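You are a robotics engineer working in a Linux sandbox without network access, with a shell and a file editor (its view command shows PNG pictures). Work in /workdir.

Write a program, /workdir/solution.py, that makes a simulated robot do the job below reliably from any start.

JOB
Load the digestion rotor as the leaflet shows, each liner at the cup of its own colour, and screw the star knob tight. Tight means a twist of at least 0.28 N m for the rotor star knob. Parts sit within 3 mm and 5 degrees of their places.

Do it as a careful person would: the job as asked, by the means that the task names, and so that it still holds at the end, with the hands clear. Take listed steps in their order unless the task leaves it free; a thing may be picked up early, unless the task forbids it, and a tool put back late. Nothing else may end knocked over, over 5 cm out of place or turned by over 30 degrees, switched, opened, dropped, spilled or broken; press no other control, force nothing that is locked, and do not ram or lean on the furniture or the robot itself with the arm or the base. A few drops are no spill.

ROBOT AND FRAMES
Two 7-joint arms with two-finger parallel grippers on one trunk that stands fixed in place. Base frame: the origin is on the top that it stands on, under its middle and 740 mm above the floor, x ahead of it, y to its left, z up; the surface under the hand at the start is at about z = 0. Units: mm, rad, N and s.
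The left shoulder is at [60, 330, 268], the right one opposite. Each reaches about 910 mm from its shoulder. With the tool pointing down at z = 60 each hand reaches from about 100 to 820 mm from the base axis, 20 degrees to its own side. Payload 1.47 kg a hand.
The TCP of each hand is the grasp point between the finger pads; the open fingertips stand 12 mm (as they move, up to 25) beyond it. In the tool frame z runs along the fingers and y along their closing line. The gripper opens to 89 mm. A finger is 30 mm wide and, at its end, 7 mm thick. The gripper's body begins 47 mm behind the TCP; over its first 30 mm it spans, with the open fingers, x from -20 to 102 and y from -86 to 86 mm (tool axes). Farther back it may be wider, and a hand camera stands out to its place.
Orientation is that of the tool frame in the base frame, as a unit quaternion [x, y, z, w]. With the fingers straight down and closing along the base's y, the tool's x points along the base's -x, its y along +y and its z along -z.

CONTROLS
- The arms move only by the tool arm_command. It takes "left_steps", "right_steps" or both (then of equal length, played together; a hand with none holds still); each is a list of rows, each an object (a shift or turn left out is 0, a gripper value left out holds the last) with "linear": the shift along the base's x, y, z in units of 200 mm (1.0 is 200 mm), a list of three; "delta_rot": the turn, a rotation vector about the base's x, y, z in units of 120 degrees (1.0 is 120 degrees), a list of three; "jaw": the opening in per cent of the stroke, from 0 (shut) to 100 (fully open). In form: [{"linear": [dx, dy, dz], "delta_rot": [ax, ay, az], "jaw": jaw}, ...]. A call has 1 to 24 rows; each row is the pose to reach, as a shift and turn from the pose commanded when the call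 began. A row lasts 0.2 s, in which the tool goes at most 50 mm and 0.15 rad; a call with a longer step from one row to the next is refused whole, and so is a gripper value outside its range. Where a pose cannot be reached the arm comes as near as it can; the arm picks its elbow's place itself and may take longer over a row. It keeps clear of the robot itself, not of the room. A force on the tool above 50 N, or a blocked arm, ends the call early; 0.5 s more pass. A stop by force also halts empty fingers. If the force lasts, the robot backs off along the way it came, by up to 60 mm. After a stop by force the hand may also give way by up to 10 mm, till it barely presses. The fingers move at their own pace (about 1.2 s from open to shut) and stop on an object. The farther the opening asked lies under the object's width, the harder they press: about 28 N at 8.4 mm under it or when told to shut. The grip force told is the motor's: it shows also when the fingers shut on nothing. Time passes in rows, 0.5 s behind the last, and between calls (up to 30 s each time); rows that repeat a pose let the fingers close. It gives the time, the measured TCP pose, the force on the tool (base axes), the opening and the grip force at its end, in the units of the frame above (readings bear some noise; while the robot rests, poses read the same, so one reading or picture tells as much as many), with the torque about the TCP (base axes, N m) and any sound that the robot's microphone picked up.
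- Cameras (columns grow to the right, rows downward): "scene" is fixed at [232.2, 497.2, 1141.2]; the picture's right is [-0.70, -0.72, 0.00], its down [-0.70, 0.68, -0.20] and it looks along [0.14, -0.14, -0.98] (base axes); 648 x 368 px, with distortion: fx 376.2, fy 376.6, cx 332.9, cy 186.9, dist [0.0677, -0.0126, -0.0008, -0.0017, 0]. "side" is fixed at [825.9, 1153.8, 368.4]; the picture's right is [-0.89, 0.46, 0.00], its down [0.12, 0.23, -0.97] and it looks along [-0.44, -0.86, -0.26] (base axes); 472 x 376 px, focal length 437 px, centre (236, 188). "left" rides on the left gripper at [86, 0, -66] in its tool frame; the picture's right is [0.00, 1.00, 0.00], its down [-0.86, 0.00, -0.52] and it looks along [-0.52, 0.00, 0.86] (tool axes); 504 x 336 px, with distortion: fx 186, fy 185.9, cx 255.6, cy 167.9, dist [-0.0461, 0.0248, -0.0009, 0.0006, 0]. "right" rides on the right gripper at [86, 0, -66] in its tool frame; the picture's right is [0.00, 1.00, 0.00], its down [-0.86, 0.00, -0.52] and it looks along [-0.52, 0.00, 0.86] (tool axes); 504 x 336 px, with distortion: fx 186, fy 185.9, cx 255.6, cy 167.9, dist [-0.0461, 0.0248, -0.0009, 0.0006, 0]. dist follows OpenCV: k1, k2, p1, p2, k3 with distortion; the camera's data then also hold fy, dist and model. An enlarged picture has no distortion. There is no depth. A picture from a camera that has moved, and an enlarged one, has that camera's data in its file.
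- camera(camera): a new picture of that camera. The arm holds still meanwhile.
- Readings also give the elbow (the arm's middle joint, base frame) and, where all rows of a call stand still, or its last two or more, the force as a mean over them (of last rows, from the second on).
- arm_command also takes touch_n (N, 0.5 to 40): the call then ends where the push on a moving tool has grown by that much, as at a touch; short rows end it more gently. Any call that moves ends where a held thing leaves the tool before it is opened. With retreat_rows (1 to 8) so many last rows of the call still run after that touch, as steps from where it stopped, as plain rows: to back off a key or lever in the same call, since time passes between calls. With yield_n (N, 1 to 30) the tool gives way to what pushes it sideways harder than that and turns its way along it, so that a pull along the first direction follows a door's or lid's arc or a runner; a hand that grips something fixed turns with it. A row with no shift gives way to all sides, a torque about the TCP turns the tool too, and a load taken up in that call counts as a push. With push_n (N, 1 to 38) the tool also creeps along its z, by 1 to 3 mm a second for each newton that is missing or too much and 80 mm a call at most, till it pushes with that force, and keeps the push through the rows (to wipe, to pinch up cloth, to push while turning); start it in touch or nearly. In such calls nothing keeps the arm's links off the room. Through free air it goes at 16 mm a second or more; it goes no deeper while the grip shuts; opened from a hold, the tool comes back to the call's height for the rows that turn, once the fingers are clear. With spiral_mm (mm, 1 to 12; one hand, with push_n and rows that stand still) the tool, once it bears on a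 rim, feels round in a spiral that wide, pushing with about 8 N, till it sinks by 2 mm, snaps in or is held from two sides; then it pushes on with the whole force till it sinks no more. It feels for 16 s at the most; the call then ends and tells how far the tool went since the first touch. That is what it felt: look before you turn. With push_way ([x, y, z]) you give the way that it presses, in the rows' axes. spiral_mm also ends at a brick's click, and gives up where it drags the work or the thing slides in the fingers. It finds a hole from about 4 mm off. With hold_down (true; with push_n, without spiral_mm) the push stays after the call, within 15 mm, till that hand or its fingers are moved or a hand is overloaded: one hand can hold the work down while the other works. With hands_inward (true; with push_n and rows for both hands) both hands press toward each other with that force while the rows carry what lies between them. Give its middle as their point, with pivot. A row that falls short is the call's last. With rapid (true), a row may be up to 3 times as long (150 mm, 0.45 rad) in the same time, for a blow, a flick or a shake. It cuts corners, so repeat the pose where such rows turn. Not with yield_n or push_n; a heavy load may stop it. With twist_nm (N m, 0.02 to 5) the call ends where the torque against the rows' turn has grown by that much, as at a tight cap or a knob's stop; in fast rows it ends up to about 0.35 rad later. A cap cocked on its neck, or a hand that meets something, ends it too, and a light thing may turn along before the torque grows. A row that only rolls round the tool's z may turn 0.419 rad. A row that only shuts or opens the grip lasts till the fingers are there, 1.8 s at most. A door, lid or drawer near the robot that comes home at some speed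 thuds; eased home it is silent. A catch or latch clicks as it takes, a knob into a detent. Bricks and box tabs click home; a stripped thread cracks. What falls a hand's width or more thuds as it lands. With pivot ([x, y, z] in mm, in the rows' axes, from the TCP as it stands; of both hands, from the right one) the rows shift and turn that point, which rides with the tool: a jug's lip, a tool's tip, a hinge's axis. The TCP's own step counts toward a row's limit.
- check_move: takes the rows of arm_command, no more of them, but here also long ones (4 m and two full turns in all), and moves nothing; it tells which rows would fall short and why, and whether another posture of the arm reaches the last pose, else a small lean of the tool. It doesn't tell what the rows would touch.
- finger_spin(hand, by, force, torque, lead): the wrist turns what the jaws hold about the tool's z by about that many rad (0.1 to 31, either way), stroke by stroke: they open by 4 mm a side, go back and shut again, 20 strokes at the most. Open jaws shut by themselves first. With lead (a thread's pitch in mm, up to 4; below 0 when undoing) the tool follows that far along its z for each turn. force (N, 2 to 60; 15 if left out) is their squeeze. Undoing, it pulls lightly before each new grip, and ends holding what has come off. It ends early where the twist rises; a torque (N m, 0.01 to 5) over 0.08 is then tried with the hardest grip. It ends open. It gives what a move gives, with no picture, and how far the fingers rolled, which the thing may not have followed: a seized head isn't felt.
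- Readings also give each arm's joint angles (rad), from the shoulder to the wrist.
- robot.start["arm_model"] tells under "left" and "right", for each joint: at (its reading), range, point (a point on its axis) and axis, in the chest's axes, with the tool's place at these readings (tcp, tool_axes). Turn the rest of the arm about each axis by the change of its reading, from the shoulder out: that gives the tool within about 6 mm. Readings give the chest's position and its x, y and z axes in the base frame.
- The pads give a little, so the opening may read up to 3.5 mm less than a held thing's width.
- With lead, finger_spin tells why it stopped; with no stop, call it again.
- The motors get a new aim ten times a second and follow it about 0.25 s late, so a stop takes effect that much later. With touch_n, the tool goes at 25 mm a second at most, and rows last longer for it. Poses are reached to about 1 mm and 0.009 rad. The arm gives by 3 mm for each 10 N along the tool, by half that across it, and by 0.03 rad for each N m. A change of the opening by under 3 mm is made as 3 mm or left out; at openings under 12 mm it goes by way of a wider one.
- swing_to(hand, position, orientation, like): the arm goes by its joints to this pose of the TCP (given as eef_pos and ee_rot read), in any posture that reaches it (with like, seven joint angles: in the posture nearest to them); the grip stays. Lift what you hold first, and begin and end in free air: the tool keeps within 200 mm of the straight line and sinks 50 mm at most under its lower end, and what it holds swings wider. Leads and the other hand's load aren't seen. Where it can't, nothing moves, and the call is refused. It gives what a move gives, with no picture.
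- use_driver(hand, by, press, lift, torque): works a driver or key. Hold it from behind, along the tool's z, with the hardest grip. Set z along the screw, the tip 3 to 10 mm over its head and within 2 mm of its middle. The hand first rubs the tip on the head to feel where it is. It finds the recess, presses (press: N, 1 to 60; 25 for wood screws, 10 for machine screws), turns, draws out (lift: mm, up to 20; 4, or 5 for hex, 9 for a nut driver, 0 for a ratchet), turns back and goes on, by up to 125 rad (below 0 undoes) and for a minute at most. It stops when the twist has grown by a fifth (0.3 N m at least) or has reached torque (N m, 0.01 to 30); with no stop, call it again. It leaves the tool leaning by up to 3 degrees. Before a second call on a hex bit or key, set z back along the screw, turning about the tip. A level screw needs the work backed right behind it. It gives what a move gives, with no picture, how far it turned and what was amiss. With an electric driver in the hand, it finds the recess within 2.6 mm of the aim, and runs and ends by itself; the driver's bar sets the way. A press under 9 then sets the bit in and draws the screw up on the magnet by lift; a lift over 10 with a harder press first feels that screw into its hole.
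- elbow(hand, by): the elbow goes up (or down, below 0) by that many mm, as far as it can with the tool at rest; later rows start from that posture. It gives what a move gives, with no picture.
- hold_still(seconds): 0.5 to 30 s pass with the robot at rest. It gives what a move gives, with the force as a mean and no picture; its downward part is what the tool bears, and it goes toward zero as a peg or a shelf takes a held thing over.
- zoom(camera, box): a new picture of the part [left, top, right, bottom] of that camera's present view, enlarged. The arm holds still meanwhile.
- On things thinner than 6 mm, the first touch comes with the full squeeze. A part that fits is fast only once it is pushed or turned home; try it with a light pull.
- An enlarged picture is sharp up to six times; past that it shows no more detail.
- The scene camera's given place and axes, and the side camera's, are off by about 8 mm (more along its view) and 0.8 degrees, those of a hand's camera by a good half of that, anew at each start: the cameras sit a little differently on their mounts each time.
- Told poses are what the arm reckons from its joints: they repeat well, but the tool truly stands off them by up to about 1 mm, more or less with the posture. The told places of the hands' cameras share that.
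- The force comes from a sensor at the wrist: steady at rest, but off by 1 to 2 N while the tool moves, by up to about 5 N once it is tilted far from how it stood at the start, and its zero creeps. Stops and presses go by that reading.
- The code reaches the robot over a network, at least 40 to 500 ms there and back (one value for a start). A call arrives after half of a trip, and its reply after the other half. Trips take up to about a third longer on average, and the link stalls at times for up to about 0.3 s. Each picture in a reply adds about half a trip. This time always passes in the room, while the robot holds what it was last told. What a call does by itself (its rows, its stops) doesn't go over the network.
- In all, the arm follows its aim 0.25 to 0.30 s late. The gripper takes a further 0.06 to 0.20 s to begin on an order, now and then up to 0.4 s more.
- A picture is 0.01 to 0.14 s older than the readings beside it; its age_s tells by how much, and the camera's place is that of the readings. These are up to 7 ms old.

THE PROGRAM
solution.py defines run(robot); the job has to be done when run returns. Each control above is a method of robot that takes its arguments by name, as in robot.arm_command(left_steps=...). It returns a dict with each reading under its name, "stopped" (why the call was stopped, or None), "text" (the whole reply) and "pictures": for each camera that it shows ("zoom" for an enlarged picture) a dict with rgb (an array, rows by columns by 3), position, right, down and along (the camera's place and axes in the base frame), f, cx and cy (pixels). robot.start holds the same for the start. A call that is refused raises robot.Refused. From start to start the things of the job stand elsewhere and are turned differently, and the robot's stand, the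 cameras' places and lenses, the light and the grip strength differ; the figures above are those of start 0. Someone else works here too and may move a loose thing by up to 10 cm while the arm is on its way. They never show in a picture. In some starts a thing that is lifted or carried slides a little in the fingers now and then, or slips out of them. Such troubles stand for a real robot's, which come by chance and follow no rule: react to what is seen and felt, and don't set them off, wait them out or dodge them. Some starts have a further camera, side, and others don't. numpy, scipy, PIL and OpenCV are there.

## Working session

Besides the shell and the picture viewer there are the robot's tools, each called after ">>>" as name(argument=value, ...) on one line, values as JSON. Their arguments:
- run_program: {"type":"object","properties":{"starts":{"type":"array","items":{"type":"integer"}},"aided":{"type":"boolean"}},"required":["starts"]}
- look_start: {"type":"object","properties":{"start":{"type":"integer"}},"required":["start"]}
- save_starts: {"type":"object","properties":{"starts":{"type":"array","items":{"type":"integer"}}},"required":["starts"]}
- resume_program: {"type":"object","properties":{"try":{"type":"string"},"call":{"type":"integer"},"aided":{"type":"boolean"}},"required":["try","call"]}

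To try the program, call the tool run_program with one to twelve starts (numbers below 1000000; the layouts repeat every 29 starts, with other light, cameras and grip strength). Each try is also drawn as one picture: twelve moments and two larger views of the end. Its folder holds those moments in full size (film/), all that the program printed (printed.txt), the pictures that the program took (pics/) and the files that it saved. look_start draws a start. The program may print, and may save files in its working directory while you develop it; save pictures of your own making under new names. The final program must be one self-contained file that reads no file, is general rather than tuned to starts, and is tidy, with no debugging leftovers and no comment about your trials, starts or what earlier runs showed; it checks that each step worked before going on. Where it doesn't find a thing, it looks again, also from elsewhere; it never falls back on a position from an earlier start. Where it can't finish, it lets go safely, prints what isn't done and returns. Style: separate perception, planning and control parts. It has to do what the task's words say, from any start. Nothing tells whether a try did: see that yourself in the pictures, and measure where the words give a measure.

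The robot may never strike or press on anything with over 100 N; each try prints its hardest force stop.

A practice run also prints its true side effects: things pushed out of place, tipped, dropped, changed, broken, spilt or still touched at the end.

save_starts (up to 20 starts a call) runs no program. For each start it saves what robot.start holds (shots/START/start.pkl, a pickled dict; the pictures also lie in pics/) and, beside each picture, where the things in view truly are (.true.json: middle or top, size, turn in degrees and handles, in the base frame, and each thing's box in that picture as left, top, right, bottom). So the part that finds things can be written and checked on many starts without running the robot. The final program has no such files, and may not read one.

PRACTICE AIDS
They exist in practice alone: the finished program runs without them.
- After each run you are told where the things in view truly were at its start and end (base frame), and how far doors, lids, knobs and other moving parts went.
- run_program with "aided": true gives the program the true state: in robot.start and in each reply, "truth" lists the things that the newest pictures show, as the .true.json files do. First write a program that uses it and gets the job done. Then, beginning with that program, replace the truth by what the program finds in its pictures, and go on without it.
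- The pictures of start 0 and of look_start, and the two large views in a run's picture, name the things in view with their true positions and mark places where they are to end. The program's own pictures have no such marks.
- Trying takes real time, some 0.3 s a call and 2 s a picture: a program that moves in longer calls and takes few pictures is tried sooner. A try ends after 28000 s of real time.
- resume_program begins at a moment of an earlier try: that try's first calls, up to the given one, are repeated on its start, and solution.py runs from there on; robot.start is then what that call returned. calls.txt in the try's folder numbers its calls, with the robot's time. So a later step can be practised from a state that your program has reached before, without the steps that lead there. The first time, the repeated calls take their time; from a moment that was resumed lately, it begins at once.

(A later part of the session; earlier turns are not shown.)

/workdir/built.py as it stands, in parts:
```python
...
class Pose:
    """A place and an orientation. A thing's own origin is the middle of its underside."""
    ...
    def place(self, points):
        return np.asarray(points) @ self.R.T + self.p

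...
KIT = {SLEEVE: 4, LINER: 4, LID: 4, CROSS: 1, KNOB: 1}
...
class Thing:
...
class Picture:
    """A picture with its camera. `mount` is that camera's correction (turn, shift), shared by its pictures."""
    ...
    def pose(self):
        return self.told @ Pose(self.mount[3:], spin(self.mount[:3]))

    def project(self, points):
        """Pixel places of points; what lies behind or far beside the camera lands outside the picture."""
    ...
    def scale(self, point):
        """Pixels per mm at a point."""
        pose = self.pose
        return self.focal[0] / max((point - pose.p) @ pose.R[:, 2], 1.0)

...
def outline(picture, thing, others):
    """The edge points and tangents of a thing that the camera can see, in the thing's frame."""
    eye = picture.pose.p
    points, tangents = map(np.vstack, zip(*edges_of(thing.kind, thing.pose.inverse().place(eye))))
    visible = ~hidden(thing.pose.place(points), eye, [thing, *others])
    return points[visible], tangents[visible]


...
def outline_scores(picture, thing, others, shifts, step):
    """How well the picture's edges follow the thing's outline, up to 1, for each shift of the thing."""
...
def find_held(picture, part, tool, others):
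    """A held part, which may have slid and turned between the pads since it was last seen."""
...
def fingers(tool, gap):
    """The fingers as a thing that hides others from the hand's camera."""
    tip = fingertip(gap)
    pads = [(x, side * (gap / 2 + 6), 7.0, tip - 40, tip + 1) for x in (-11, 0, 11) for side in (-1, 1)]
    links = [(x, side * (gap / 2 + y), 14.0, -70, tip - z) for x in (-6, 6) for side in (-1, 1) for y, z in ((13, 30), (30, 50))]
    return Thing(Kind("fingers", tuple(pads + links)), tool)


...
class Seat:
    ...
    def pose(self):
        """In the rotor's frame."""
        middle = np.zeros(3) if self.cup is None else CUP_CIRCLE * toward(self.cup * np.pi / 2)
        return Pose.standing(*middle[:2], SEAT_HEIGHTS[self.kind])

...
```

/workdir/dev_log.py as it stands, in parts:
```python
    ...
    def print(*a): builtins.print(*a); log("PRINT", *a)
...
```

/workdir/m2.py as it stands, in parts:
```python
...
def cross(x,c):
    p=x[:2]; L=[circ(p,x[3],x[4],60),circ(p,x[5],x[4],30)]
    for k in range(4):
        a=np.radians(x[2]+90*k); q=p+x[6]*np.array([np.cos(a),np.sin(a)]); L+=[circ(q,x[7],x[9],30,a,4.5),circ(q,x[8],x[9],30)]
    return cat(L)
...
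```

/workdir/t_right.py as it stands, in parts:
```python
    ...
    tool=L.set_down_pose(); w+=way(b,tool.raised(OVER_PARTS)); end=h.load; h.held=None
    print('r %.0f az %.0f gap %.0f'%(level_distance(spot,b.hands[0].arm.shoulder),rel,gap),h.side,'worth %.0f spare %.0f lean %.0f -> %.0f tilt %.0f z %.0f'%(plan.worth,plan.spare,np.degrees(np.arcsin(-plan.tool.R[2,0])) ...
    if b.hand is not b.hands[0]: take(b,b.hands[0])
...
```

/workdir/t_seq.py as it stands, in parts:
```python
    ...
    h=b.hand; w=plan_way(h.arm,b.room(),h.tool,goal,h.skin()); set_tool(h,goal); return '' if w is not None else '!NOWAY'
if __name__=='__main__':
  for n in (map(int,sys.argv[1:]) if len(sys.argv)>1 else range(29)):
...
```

```bash
cd /workdir && grep -B7 -A22 "PRINT lid at the red cup: the part is no" runs/025_start17/log.txt | grep -v "pic " | cut -c1-190; echo; grep -B12 -A14 "PRINT lid at the red cup: the part did not" runs/025_start17/log.txt | grep -v "pic " | cut -c1-190; echo 5; grep -B30 -A3 "sat off" runs/025_start5/log.txt | cut -c1-190; echo 14; grep -B14 -A6 "PRINT lid" runs/025_start14/log.txt | cut -c1-190; grep -h -A1 "knob off axis" runs/025_*/log.txt | cut -c1-120
```

```text
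284   coloured True
284   seated lid at the green cup [-0.29  0.29 -0.67] 0.09
284 choice left 16.91 True
287 pick lid None [583.21 504.13   0.  ] moved [-0.18  0.31  0.  ] 0.86 [  0.32 551.4   39.98  -0.06   0.     0.     0.  ]
291 confirm lid 0.01 [-1.5  3.   0. ] 1.00
291 PRINT lid at the red cup: the part is no longer where it was
294 gone lid [583.21 504.13   0.  ] 0.02
295 found lid [531.89 555.08  13.84] 0.00 0.87 None True True
295 choice left 16.79 True
298 pick lid None [531.39 554.92   0.  ] moved [-0.5  -0.16  0.16] 0.88 [  0.45 522.26  39.98   0.08   0.     0.    -0.  ]
302 confirm lid 0.75 [-0.56 -0.36 -1.11] 1.00
304 confirm lid 0.75 [-0.45 -0.52 -0.94] 0.81
305 gripped 18.00 21.3 [-0.4 -0.1  0.8]
307 put lid at the red cup 16.94 [ -0.53 325.3  151.26   0.04   0.     0.    -0.  ]
309 held 0.73 shift [-2.62 -0.22 -0.31] turn [-1.4   2.02  0.02] gap 17.70
309 measure rotor 0.84 shift [ 0.2   0.23 -0.1 ] top [ 0.2   0.23 -0.1 ] tilt 0.00
311 held 0.71 shift [ 0.49 -0.38 -0.14] turn [ 0.34 -0.63  0.  ] gap 17.70
311 measure liner 0.92 shift [ 0.73 -0.02 -0.12] top [ 0.2   0.2  -0.12] tilt 0.68
311   off [-0.21 -0.26 41.85] 0.80 [ 0.4  -0.5   0.13  2.62  0.06  0.98 -0.01]
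314     [call 314 arm_command] stopped in row 10 (left hand): the force on the tool changed by as much as was asked; the commanded pose now lies on the row's line, as far along as the tool g
315     [call 315 arm_command] stopped in row 5 (left hand): the force on the tool changed by as much as was asked; the commanded pose now lies on the row's line, as far along as the tool go
316   down False short -2.83 [-0.25  0.19 -2.83] [-2.1  0.6  6. ] 17.70

309 held 0.73 shift [-2.62 -0.22 -0.31] turn [-1.4   2.02  0.02] gap 17.70
309 measure rotor 0.84 shift [ 0.2   0.23 -0.1 ] top [ 0.2   0.23 -0.1 ] tilt 0.00
311 held 0.71 shift [ 0.49 -0.38 -0.14] turn [ 0.34 -0.63  0.  ] gap 17.70
311 measure liner 0.92 shift [ 0.73 -0.02 -0.12] top [ 0.2   0.2  -0.12] tilt 0.68
311   off [-0.21 -0.26 41.85] 0.80 [ 0.4  -0.5   0.13  2.62  0.06  0.98 -0.01]
314     [call 314 arm_command] stopped in row 10 (left hand): the force on the tool changed by as much as was asked; the commanded pose now lies on the row's line, as far along as the tool g
315     [call 315 arm_command] stopped in row 5 (left hand): the force on the tool changed by as much as was asked; the commanded pose now lies on the row's line, as far along as the tool go
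316   down False short -2.83 [-0.25  0.19 -2.83] [-2.1  0.6  6. ] 17.70
317 PRINT lid at the red cup: the part did not meet its seat
320     [call 320 elbow] None 
321 sight rotor 0.85 [339.27 223.86  -0.02] 0.03
321 put lid at the red cup 16.80 [ -0.53 325.88 151.86  -0.13   0.01  -0.03   0.  ]
323 held 0.73 shift [2.49 1.37 1.55] turn [ 2.04 -3.96 -0.05] gap 17.70
323 measure rotor 0.84 shift [ 0.1  -0.75  0.05] top [ 0.1  -0.75  0.05] tilt 0.00
325 held 0.70 shift [-0.42  0.05 -0.2 ] turn [-0.32  0.15 -0.  ] gap 17.70
325 measure liner 0.94 shift [ 0.59 -0.02 -0.19] top [ 0.19  0.28 -0.19] tilt 0.64
325   off [-0.54  0.12 41.96] 0.22 [ 0.61 -0.42 -0.07  2.54 -0.05  1.06 -0.09]
328     [call 328 arm_command] stopped in row 13 (left hand): the force on the tool changed by as much as was asked; the commanded pose now lies on the row's line, as far along as the tool g
328   down True short -0.74 [ 0.47 -0.6  -0.74] [-0.5  0.3  1.3] 17.70
5
224    pic 51
224   coloured True
224   seated liner at the yellow cup [ 0.08 -1.43  1.51] 0.45
224 choice left 16.92 True
227 pick liner green [339.34  24.83   0.  ] moved [-0.99 -0.32  0.  ] 0.69 [ -0.83 413.72  86.38   0.04   0.     0.     0.  ]
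231 confirm liner 0.71 [ 0.1  -0.08 -0.45] 1.00
231    pic 52
233 confirm liner 0.77 [-0.06  0.02 -0.61] 1.00
233    pic 53
234 gripped 31.60 22.5 [ 0.9 -0.5 -0.1]
236 put liner at the green cup 16.92 [ -0.18 271.94 125.16   0.05  -0.     0.     0.  ]
238 held 0.81 shift [ 0.03 -0.57  0.21] turn [ 0.02  0.04 -0.  ] gap 31.60
238    pic 54
238 measure rotor 0.83 shift [ 0.05 -0.33  0.16] top [ 0.05 -0.33  0.16] tilt 0.00
238    pic 55
240 held 0.83 shift [0.3  0.31 0.28] turn [ 0.03 -0.11 -0.  ] gap 31.60
240    pic 56
240 measure sleeve 0.89 shift [-0.38 -0.4   0.08] top [-0.49 -0.24  0.08] tilt 0.13
240    pic 57
240   off [ -0.55   0.22 118.89] 0.01 [ 0.04 -0.71  0.12  2.66  0.09  1.19 -0.03]
243   down False short 0.85 [ 0.23 -0.39 24.99] [ 0.5  0.  -1. ] 31.60
246 measure liner 0.97 shift [1.89 0.   0.01] top [0.79 0.22 0.  ] tilt 0.63
246    pic 58
246   coloured True
246   seated liner at the green cup [ 2.6  -0.87  1.35] 0.63
252 confirm liner 0.91 [ 0.15 -0.23 -0.49] 0.72
252    pic 59
254 confirm liner 0.92 [ 0.33 -0.17 -0.63] 0.72
254    pic 60
255 gripped 31.60 21.1 [ 0.5 -0.1 -0.5]
257 PRINT liner at the green cup: the part sat off its place
258 put liner at the green cup 16.82 [ -0.18 272.67 126.37  -0.12  -0.     0.01   0.  ]
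260 held 0.78 shift [-1.66  1.82 -1.33] turn [0.46 0.18 0.  ] gap 31.60
260    pic 61
14
341   off [ -0.37   0.13 118.49] 0.21 [ 0.06 -0.35  0.18  2.42  0.08  1.08 -0.15]
344   down False short 0.04 [-0.44 -0.74 25.89] [-0.1  0.2 -0.5] 31.60
347 measure liner 0.94 shift [0.56 1.26 0.39] top [0.51 1.28 0.39] tilt 0.23
347    pic 99
347   coloured True
347   seated liner at the green cup [ 0.97 -0.43  1.16] 0.23
347 choice right 14.59 True
350 pick lid None [ 632.45 -292.27    0.  ] moved [-0.62 -1.29  0.  ] 0.90 [  0.07 573.63  39.98  -0.07   0.     0.    -0.  ]
354 confirm lid 0.80 [-0.42  0.3  -0.49] 1.00
354    pic 100
356 confirm lid 0.85 [-0.33  0.28 -0.8 ] 0.85
356    pic 101
357 gripped 17.70 23.8 [-0.1  0.   0.3]
359     [call 359 arm_command] stopped in row 4 (right hand): the held thing left the tool; the commanded pose is now the measured one 
359 PRINT lid at the red cup: a move was stopped: stopped in row 4 (right hand): the held thing left the tool; the commanded pose is now the measured one
359 lost at [ 632.38 -292.89  113.  ] 8.10
362 found lid [ 643.11 -291.81   13.98] 0.00 0.91 None True True
362 choice right 14.51 True
365 pick lid None [433.31 -91.96   0.  ] moved [1.88 1.36 0.  ] 0.86 [  0.57 442.73  39.98  -0.31   0.     0.    -0.  ]
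369 confirm lid 0.74 [-0.15 -0.24 -0.28] 1.00
369    pic 102
498 knob off axis [ -0.07  -0.27 161.12]
498 measure knob 0.85 [-0.11 -0.22  0.4 ] 161.41 0.03
--
499 knob off axis [ -0.04  -0.31 161.13]
499 measure knob 0.85 [ 0.03 -0.04  0.01] 161.42 0.03
--
579 knob off axis [  0.19   0.47 152.67]
579 measure knob 0.95 [ 0.23  0.78 -8.46] 152.96 0.93
--
401 knob off axis [ -0.45  -0.67 160.89]
401 measure knob 0.93 [ 1.    1.16 -0.02] 161.08 0.47
--
402 knob off axis [ -0.51  -0.74 160.97]
402 measure knob 0.93 [-0.06 -0.07  0.07] 161.15 0.47
--
492 knob off axis [ -0.9   -0.03 151.97]
492 measure knob 0.90 [-0.39  0.71 -9.  ] 152.16 0.03
--
459 knob off axis [  0.38  -0.66 161.33]
459 measure knob 0.79 [-0.98  0.33  0.15] 161.51 0.94
--
460 knob off axis [  0.4   -0.73 161.4 ]
460 measure knob 0.83 [ 0.02 -0.08  0.07] 161.58 0.94
--
540 knob off axis [  0.19   0.11 153.02]
540 measure knob 0.92 [-0.21  0.85 -8.38] 153.20 0.57
--
404 knob off axis [ -0.05   0.04 160.53]
404 measure knob 0.92 [-0.34  0.65 -0.  ] 160.62 0.41
--
405 knob off axis [ -0.01   0.03 160.48]
405 measure knob 0.92 [ 0.04 -0.01 -0.05] 160.58 0.41
--
482 knob off axis [ -0.14  -0.13 152.8 ]
482 measure knob 0.95 [-0.13 -0.16 -7.68] 152.89 0.03
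```

```bash
cd /workdir && cat > t_held.py <<'EOF'
import glob, pickle, sys, numpy as np, cv2, build
B = build.load()
from built import *
np.set_printoptions(precision=2, suppress=True, linewidth=200)
KINDS = {k.name: k for k in KIT}
def load(f):
    d = pickle.load(open(f, 'rb'))
    pic = Picture.__new__(Picture); pic.__dict__.update(d['pic']); pic.told = Pose(*d['told']); pic._maps = {}
    tool = Pose(*d['tool'])
    return pic, Thing(KINDS[d['kind']], Pose(*d['guess'])), tool, [fingers(tool, d['gap'])], Thing(KINDS[d['kind']], Pose(*d['seen']))
def draw(pic, t, others, name, label=''):
    im = cv2.resize(np.ascontiguousarray(pic.rgb[..., ::-1]), None, fx=2, fy=2)
    P, _ = outline(pic, t, others)
    for u in (pic.project(t.pose.place(P)) + .5) * 2 - .5:
        cv2.circle(im, (int(u[0] * 8), int(u[1] * 8)), 10, (255, 0, 255), -1, cv2.LINE_AA, 3)
    cv2.putText(im, label, (10, 60), 0, 1, (0, 255, 255), 2)
    cv2.imwrite(name, im)
def diff(tool, a, b):
    """bottom shift in tool axes, and turn in tool axes"""
    return (b.pose.p - a.pose.p) @ tool.R, np.degrees(np.cross(a.pose.R[:, 2], b.pose.R[:, 2]) @ tool.R)
if __name__ == '__main__':
    for f in sorted(glob.glob(sys.argv[1] + '/h*.pkl')):
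        pic, guess, tool, others, old = load(f)
        seen = find_held(pic, guess, tool, others)
        s, t = diff(tool, guess, seen)
        g = outline_scores(pic, guess, others, np.zeros((1, 3)), 0.5)[0]
        flag = np.linalg.norm(s) > 1.5 or np.linalg.norm(t) > 1.5
        if flag or len(sys.argv) > 2: print(f[-20:], guess.kind.name, 'lean %.0f' % np.degrees(np.arccos(-(tool.R.T @ guess.pose.R)[2, 2])), 'guess %.2f seen %.2f' % (g, seen.score), s, t, '%.1f px/mm' % pic.scale(guess.middle))
EOF
python3 t_held.py 'runs/025_*'; grep -n "held 0.73 shift" -A1 runs/025_start17/log.txt | head
```

```text
025_start14/h010.pkl sleeve lean 10 guess 0.27 seen 0.78 [ 0.47 -0.35  3.92] [ 0.19 -0.23 -0.03] 2.1 px/mm
025_start14/h019.pkl sleeve lean 10 guess 0.80 seen 0.81 [ 1.45 -0.13 -1.03] [ 0.01  0.26 -0.  ] 2.0 px/mm
025_start14/h024.pkl sleeve lean 20 guess 0.64 seen 0.77 [ 1.02 -0.1   6.15] [ 0.02 12.9  -0.02] 1.9 px/mm
025_start14/h028.pkl sleeve lean 33 guess 0.22 seen 0.79 [-6.35  0.7   7.94] [-0.07  1.03  0.05] 1.7 px/mm
025_start14/h032.pkl sleeve lean 34 guess 0.41 seen 0.67 [-4.1   0.57  5.89] [-0.03  0.89  0.03] 1.6 px/mm
025_start14/h034.pkl sleeve lean 35 guess 0.59 seen 0.68 [ 8.37 -0.46 -5.6 ] [ 0.08 -0.51 -0.06] 1.8 px/mm
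025_start14/h036.pkl sleeve lean 35 guess 0.61 seen 0.69 [ 2.29 -0.74 -2.4 ] [ 0.66  0.22 -0.46] 1.8 px/mm
025_start14/h038.pkl sleeve lean 35 guess 0.66 seen 0.68 [ 1.64 -0.83 -0.59] [ 0.07  0.05 -0.05] 1.8 px/mm
025_start14/h104.pkl lid lean 0 guess 0.77 seen 0.81 [ 1.05  0.25 -0.07] [-0.06  3.08 -0.  ] 2.7 px/mm
025_start14/h111.pkl lid lean 0 guess 0.66 seen 0.75 [-1.29 -0.46  0.87] [ 0.03 -0.71 -0.  ] 3.0 px/mm
025_start14/h113.pkl lid lean 0 guess 0.75 seen 0.79 [ 1.16 -0.17 -0.52] [-0.01  1.88  0.  ] 4.0 px/mm
025_start14/h141.pkl knob lean 0 guess 0.69 seen 0.78 [-1.5  -0.17  1.47] [-0.48 -1.24 -0.  ] 2.4 px/mm
025_start14/h143.pkl knob lean 1 guess 0.67 seen 0.73 [ 1.26  0.1  -1.32] [-0.16  0.91 -0.01] 2.5 px/mm
025_start17/h063.pkl lid lean 0 guess 0.42 seen 0.76 [-1.67 -0.31  0.78] [ 0.15  0.2  -0.  ] 3.0 px/mm
025_start17/h078.pkl lid lean 0 guess 0.36 seen 0.73 [-2.37 -1.13  0.32] [-0.19 -2.45  0.01] 2.9 px/mm
025_start17/h082.pkl lid lean 2 guess 0.67 seen 0.73 [ 2.88  0.07 -1.46] [-0.24  4.44 -0.04] 3.1 px/mm
025_start21/h017.pkl sleeve lean 20 guess 0.71 seen 0.80 [ 0.87 -0.5   5.21] [-0.25 11.62  0.05] 1.9 px/mm
025_start21/h021.pkl sleeve lean 31 guess 0.27 seen 0.77 [-7.16  0.87  9.41] [-0.5   2.03  0.28] 1.7 px/mm
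025_start21/h023.pkl sleeve lean 33 guess 0.70 seen 0.74 [ 2.65  0.76 -2.13] [-0.22 -0.28  0.15] 1.7 px/mm
025_start21/h025.pkl sleeve lean 33 guess 0.71 seen 0.71 [ 2.03 -0.39 -1.03] [ 0.59 -0.06 -0.38] 1.7 px/mm
025_start21/h027.pkl sleeve lean 33 guess 0.63 seen 0.68 [-4.11 -0.03  2.25] [-0.12  0.15  0.08] 1.7 px/mm
025_start21/h029.pkl sleeve lean 33 guess 0.41 seen 0.64 [ 1.75 -0.24  1.34] [ 0.36  0.42 -0.25] 1.6 px/mm
025_start21/h031.pkl sleeve lean 34 guess 0.57 seen 0.60 [ 7.34 -0.02 -5.57] [ 0.09 -0.25 -0.06] 1.7 px/mm
025_start21/h032.pkl sleeve lean 34 guess 0.57 seen 0.62 [ 3.82 -0.68 -2.95] [-0.01  0.19  0.  ] 1.6 px/mm
025_start21/h034.pkl sleeve lean 34 guess 0.66 seen 0.68 [ 1.54 -0.68 -0.58] [ 0.37  0.3  -0.25] 1.8 px/mm
025_start21/h069.pkl liner lean 0 guess 0.65 seen 0.80 [ 1.68 -0.21 -0.28] [-0.03  0.25 -0.  ] 2.3 px/mm
025_start21/h097.pkl lid lean 0 guess 0.60 seen 0.79 [-0.7  -0.82  0.57] [ 0.25 -1.67  0.  ] 3.0 px/mm
/025_start5/h061.pkl liner lean 1 guess 0.65 seen 0.78 [-2.44 -0.11  1.36] [ 0.2  -0.45 -0.  ] 2.4 px/mm
/025_start5/h082.pkl lid lean 0 guess 0.66 seen 0.71 [ 1.46  0.05 -0.06] [-0.2   3.16  0.03] 3.1 px/mm
/025_start5/h089.pkl lid lean 20 guess 0.65 seen 0.72 [0.49 0.45 0.53] [-0.03  1.71  0.01] 2.6 px/mm
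285:309 held 0.73 shift [-2.62 -0.22 -0.31] turn [-1.4   2.02  0.02] gap 17.70
286-309    pic 78
--
301:323 held 0.73 shift [2.49 1.37 1.55] turn [ 2.04 -3.96 -0.05] gap 17.70
302-323    pic 82
```

```bash
cd /workdir && for f in runs/01[3-9]*/log.txt runs/02*/log.txt; do awk -v f=$f '/ put | pick /{last=$2" "$3; n=0} $2=="held"{n++; line=$0; gsub(/[\[\]]/," "); s=sqrt($5*$5+$6*$6+$7*$7); t=sqrt($9*$9+$10*$10); if ((s>2.2||t>3.5) && $3>0.6) print substr(f,6,11), last, n, line}' $f; done | cut -c1-130
```

```text
015_start18 put sleeve 1  65 held 0.61 shift [  2.53   0.45 -16.8 ] turn [ 0.28  2.59 -0.26] gap 38.80
015_start18 put sleeve 2  67 held 0.88 shift [-0.9  -0.49 -3.47] turn [-0.16 -2.89  4.15] gap 38.80
015_start18 put sleeve 1 123 held 0.84 shift [ -0.35   1.39 -12.96] turn [ 0.31  0.22 -2.39] gap 38.80
015_start20 put sleeve 1  86 held 0.65 shift [-2.29 -0.27 -3.42] turn [ 0.29 -0.74 -0.18] gap 40.00
015_start20 put sleeve 2  88 held 0.91 shift [ 0.64 -0.22  2.92] turn [-0.11  0.8  -5.38] gap 40.00
015_start20 put sleeve 1 104 held 0.75 shift [-1.19  1.13 -5.85] turn [0.28 0.18 2.11] gap 38.90
015_start20 put sleeve 1 156 held 0.82 shift [-0.43 -0.8  -2.82] turn [-0.4   0.2   3.45] gap 39.10
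015_start26 put sleeve 1  76 held 0.77 shift [-2.64 -0.3   0.23] turn [0.22 0.06 4.36] gap 39.60
019_start26 put sleeve 1 107 held 0.79 shift [  0.04  -0.22 -31.1 ] turn [ 0.06 -1.18 -0.  ] gap 38.70
019_start26 put lid 1 218 held 0.77 shift [-1.72 -1.4  -1.06] turn [-0.42 -0.15 -0.  ] gap 18.00
019_start26 put knob 1 323 held 0.79 shift [  1.33   1.37 -12.37] turn [ 0.22 -0.61  0.46] gap 41.60
019_start6/ put cross 1 292 held 0.84 shift [-0.91 -0.29 -2.87] turn [-0.15 -0.14 -0.01] gap 46.40
021_start11 pick sleeve 1 333 held 0.68 shift [ 0.88 -0.23 -2.49] turn [-0.24  0.2   0.  ] gap 39.90
021_start11 pick sleeve 1 421 held 0.66 shift [ 0.69  0.4  -2.35] turn [-0.06  0.11  0.  ] gap 39.90
021_start11 pick sleeve 1 485 held 0.66 shift [-1.03  0.39 -1.97] turn [ 0.23 -0.27 -0.  ] gap 39.90
021_start11 pick sleeve 1 525 held 0.82 shift [-1.37  0.86 -1.99] turn [0.28 0.11 0.  ] gap 39.90
021_start11 put lid 1 691 held 0.63 shift [-3.19 -1.4  -1.05] turn [-0.31  0.82 -0.  ] gap 18.20
021_start18 pick sleeve 1 311 held 0.74 shift [-4.03  0.8   0.66] turn [ 0.66  5.11 -0.07] gap 39.90
021_start18 pick lid 1 674 held 0.76 shift [2.62 0.59 1.13] turn [-0.61 -1.36  0.  ] gap 35.30
021_start18 pick lid 1 793 held 0.63 shift [ 4.86 -0.74  5.34] turn [ -1.48 -12.34  -0.05] gap 35.30
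021_start18 pick lid 1 874 held 0.78 shift [1.97 0.44 1.2 ] turn [ 0.33 -1.26 -0.  ] gap 35.70
021_start18 put knob 1 973 held 0.83 shift [-0.23 -0.31 -2.92] turn [-0.28  1.45  0.17] gap 42.00
022_start12 put sleeve 1 169 held 0.78 shift [  0.75  -0.2  -29.47] turn [-0.17 -0.11 -0.  ] gap 39.20
022_start13 put liner 1 220 held 0.80 shift [ -0.69  -0.3  -26.5 ] turn [0.45 0.33 0.  ] gap 32.00
022_start13 put liner 1 238 held 0.82 shift [  0.28   0.46 -11.12] turn [ 0.02 -0.25 -0.  ] gap 31.20
022_start13 put liner 1 268 held 0.66 shift [-0.06  0.3  -2.75] turn [-1.23 -0.05  0.  ] gap 31.20
022_start13 put liner 2 270 held 0.82 shift [-0.26 -0.42  2.46] turn [ 1.27 -0.25 -0.  ] gap 31.20
024_start14 put sleeve 1 135 held 0.79 shift [ 0.07 -1.13 -5.91] turn [12.99  0.05  0.01] gap 40.00
024_start14 put sleeve 1 147 held 0.81 shift [ 0.44 -7.05 -2.36] turn [ 0.84 -0.34 -0.01] gap 40.00
024_start14 put liner 1 208 held 0.80 shift [ 0.92  0.88 -2.88] turn [ 0.25 -0.34 -0.  ] gap 31.30
024_start17 put liner 1 199 held 0.76 shift [ 0.71 -0.66 -2.79] turn [-0.27 -0.23 -0.  ] gap 31.20
024_start17 put lid 1 306 held 0.80 shift [-1.36 -1.04 -1.46] turn [-1.09  5.23 -0.01] gap 17.70
024_start17 put knob 2 519 held 0.91 shift [6.77 2.21 9.36] turn [ 0.09  1.06 -0.06] gap 41.70
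024_start17 put knob 3 521 held 0.94 shift [6.29 1.27 2.86] turn [ 0.42 -4.97 -2.45] gap 41.70
024_start17 put knob 4 523 held 0.91 shift [-0.78  1.89 -3.73] turn [0.56 3.22 1.01] gap 41.70
024_start21 put sleeve 1 102 held 0.81 shift [-0.48 -1.41 -5.17] turn [11.36 -0.13  0.02] gap 39.60
024_start21 put sleeve 1 114 held 0.75 shift [  0.38 -13.53  -4.99] turn [ 2.05 -0.7  -0.01] gap 39.20
024_start21 put sleeve 2 116 held 0.71 shift [0.92 5.44 0.05] turn [-0.14 -0.24  0.  ] gap 39.20
024_start21 put sleeve 3 118 held 0.71 shift [-0.27  5.3  -0.22] turn [0.08 0.45 0.  ] gap 39.20
024_start21 put sleeve 4 120 held 0.70 shift [ 0.03  2.3  -0.11] turn [-0.17 -0.37 -0.  ] gap 39.20
024_start22 put lid 1 232 held 0.71 shift [-1.7  -0.75 -1.26] turn [-0.23  1.37  0.02] gap 17.90
024_start23 put lid 1 294 held 0.65 shift [-1.61  2.01 -0.34] turn [1.22 0.94 0.01] gap 18.00
025_start14 put sleeve 1  95 held 0.78 shift [-0.39  0.11 -3.94] turn [-0.03  0.3  -0.  ] gap 39.10
025_start14 put sleeve 1 141 held 0.77 shift [-0.1  -1.14 -6.13] turn [13.01  0.01 -0.01] gap 40.00
025_start14 put sleeve 1 153 held 0.79 shift [ 0.7  -9.64 -3.21] turn [ 1.03 -0.09  0.01] gap 40.00
025_start14 put sleeve 1 165 held 0.67 shift [ 0.58 -6.7  -2.55] turn [ 0.89 -0.05  0.01] gap 40.00
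025_start14 put sleeve 2 167 held 0.68 shift [-0.44 10.06 -0.25] turn [-0.51  0.1  -0.01] gap 40.00
025_start14 put sleeve 3 169 held 0.69 shift [-0.74  3.25  0.67] turn [0.22 0.8  0.  ] gap 40.00
025_start17 put lid 1 309 held 0.73 shift [-2.62 -0.22 -0.31] turn [-1.4   2.02  0.02] gap 17.70
025_start17 put lid 1 323 held 0.73 shift [2.49 1.37 1.55] turn [ 2.04 -3.96 -0.05] gap 17.70
025_start21 put sleeve 1 105 held 0.80 shift [-0.51 -0.94 -5.2 ] turn [11.7  -0.23 -0.06] gap 39.60
025_start21 put sleeve 1 117 held 0.77 shift [  0.83 -11.01  -4.31] turn [ 2.03 -0.57 -0.04] gap 39.20
025_start21 put sleeve 2 119 held 0.74 shift [0.76 3.38 0.3 ] turn [-0.28 -0.26  0.  ] gap 39.20
025_start21 put sleeve 3 121 held 0.71 shift [-0.4   2.26 -0.24] turn [-0.06  0.7   0.  ] gap 39.20
025_start21 put sleeve 4 123 held 0.68 shift [-0.02 -4.67  0.36] turn [ 0.15 -0.14 -0.02] gap 39.20
025_start21 put sleeve 1 133 held 0.64 shift [-0.27  0.73 -2.07] turn [0.42 0.44 0.  ] gap 39.20
025_start21 put sleeve 1 139 held 0.62 shift [-0.68  4.82  0.35] turn [ 0.19 -0.01  0.  ] gap 39.20
025_start5/ put liner 1 260 held 0.78 shift [-1.66  1.82 -1.33] turn [0.46 0.18 0.  ] gap 31.60
```

```bash
cd /workdir && cat > t_h2.py <<'EOF'
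from t_held import *
fs=['025_start17/h078','025_start17/h082','025_start14/h024']
for i,f in enumerate(fs):
    pic, guess, tool, others, old = load('runs/'+f+'.pkl')
    for j,t in enumerate((guess,old)):
        c=pic.project(t.middle); draw(pic,t,others,'view/x%d%d.png'%(i,j))
        im=cv2.imread('view/x%d%d.png'%(i,j)); c=(pic.project(guess.middle)*2).astype(int); w=150 if i<2 else 260
        x0=max(c[0]-w,0); y0=min(max(c[1]-w*2//3,0),672-w*4//3)
        if i==2: y0=672-400; x0=c[0]-300; crop=im[y0:,x0:x0+600]
        else: crop=im[y0:y0+w*4//3,x0:x0+2*w]
        cv2.imwrite('view/x%d%d.png'%(i,j),cv2.resize(crop,(756,504),interpolation=cv2.INTER_CUBIC))
rows=[np.hstack([cv2.imread('view/x%d%d.png'%(i,j)) for j in range(2)]) for i in range(3)]
cv2.imwrite('view/a.png',np.vstack(rows))
EOF
python3 t_h2.py
```

```text
(no output)
```

View /workdir/view/a.png

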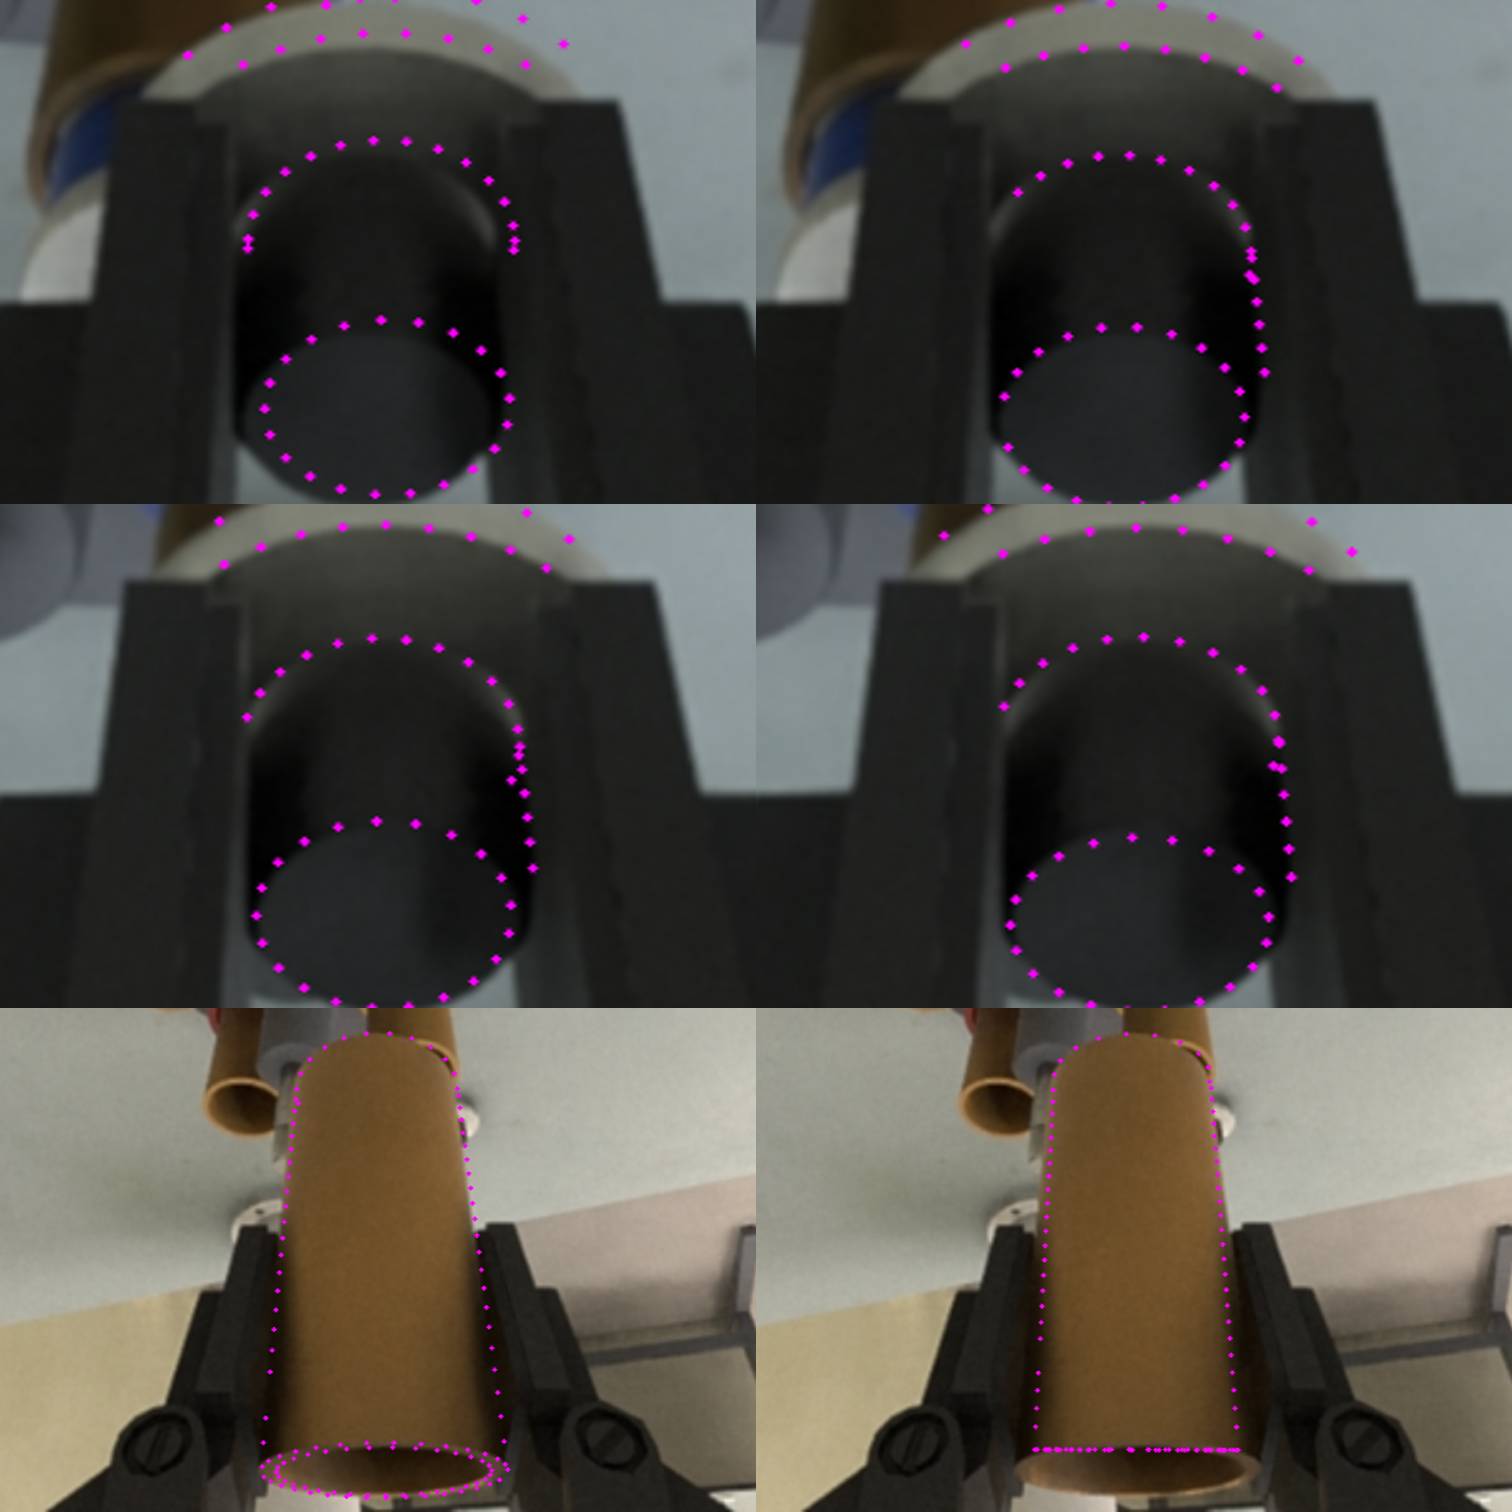

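```bash
cd /workdir && f=$(ls shots/3/pics/*left*.true.json shots/3/*left*.true.json 2>/dev/null | head -1); head -c 900 $f; echo; cat truth.py | head -30
```

```text
{"time_s": 0.0, "things": [{"name": "digestion rotor", "centre": [339.0, 198.0, 84.0], "size": [180.0, 180.0, 167.0], "yaw": -135.0, "tilt": 0, "foot_top_z": [0.0, 167.0], "box": [-7, -8, 167, 119]}, {"name": "pressure sleeve", "centre": [319.0, 436.0, 42.0], "size": [40.0, 39.0, 84.0], "yaw": 86.0, "tilt": 0, "foot_top_z": [0.0, 84.0], "box": [228, 39, 256, 73]}, {"name": "red banded liner", "centre": [193.0, -14.0, 52.0], "size": [32.0, 32.0, 104.0], "yaw": 94.0, "tilt": 0, "foot_top_z": [0.0, 104.0]}, {"name": "liner lid", "centre": [399.0, 346.0, 14.0], "size": [36.0, 36.0, 28.0], "yaw": 152.0, "tilt": 0, "foot_top_z": [0.0, 28.0], "box": [190, 95, 209, 114]}, {"name": "pressure sleeve", "centre": [387.0, 481.0, 42.0], "size": [40.0, 39.0, 84.0], "yaw": -102.0, "tilt": 0, "foot_top_z": [0.0, 84.0], "box": [259, 86, 285, 120]}, {"name": "yellow banded liner", "centre": [269.0, 50.0, 5
import json,glob,pickle,os
import numpy as np
def things(n):
    out=[]
    for f in sorted(glob.glob(f'/workdir/shots/{n}/pics/*.true.json')):
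        for t in json.load(open(f))['things']:
            if not any(o['name']==t['name'] and o['centre']==t['centre'] for o in out): out.append(t)
    return out
def start(n): return pickle.load(open(f'/workdir/shots/{n}/start.pkl','rb'))
```

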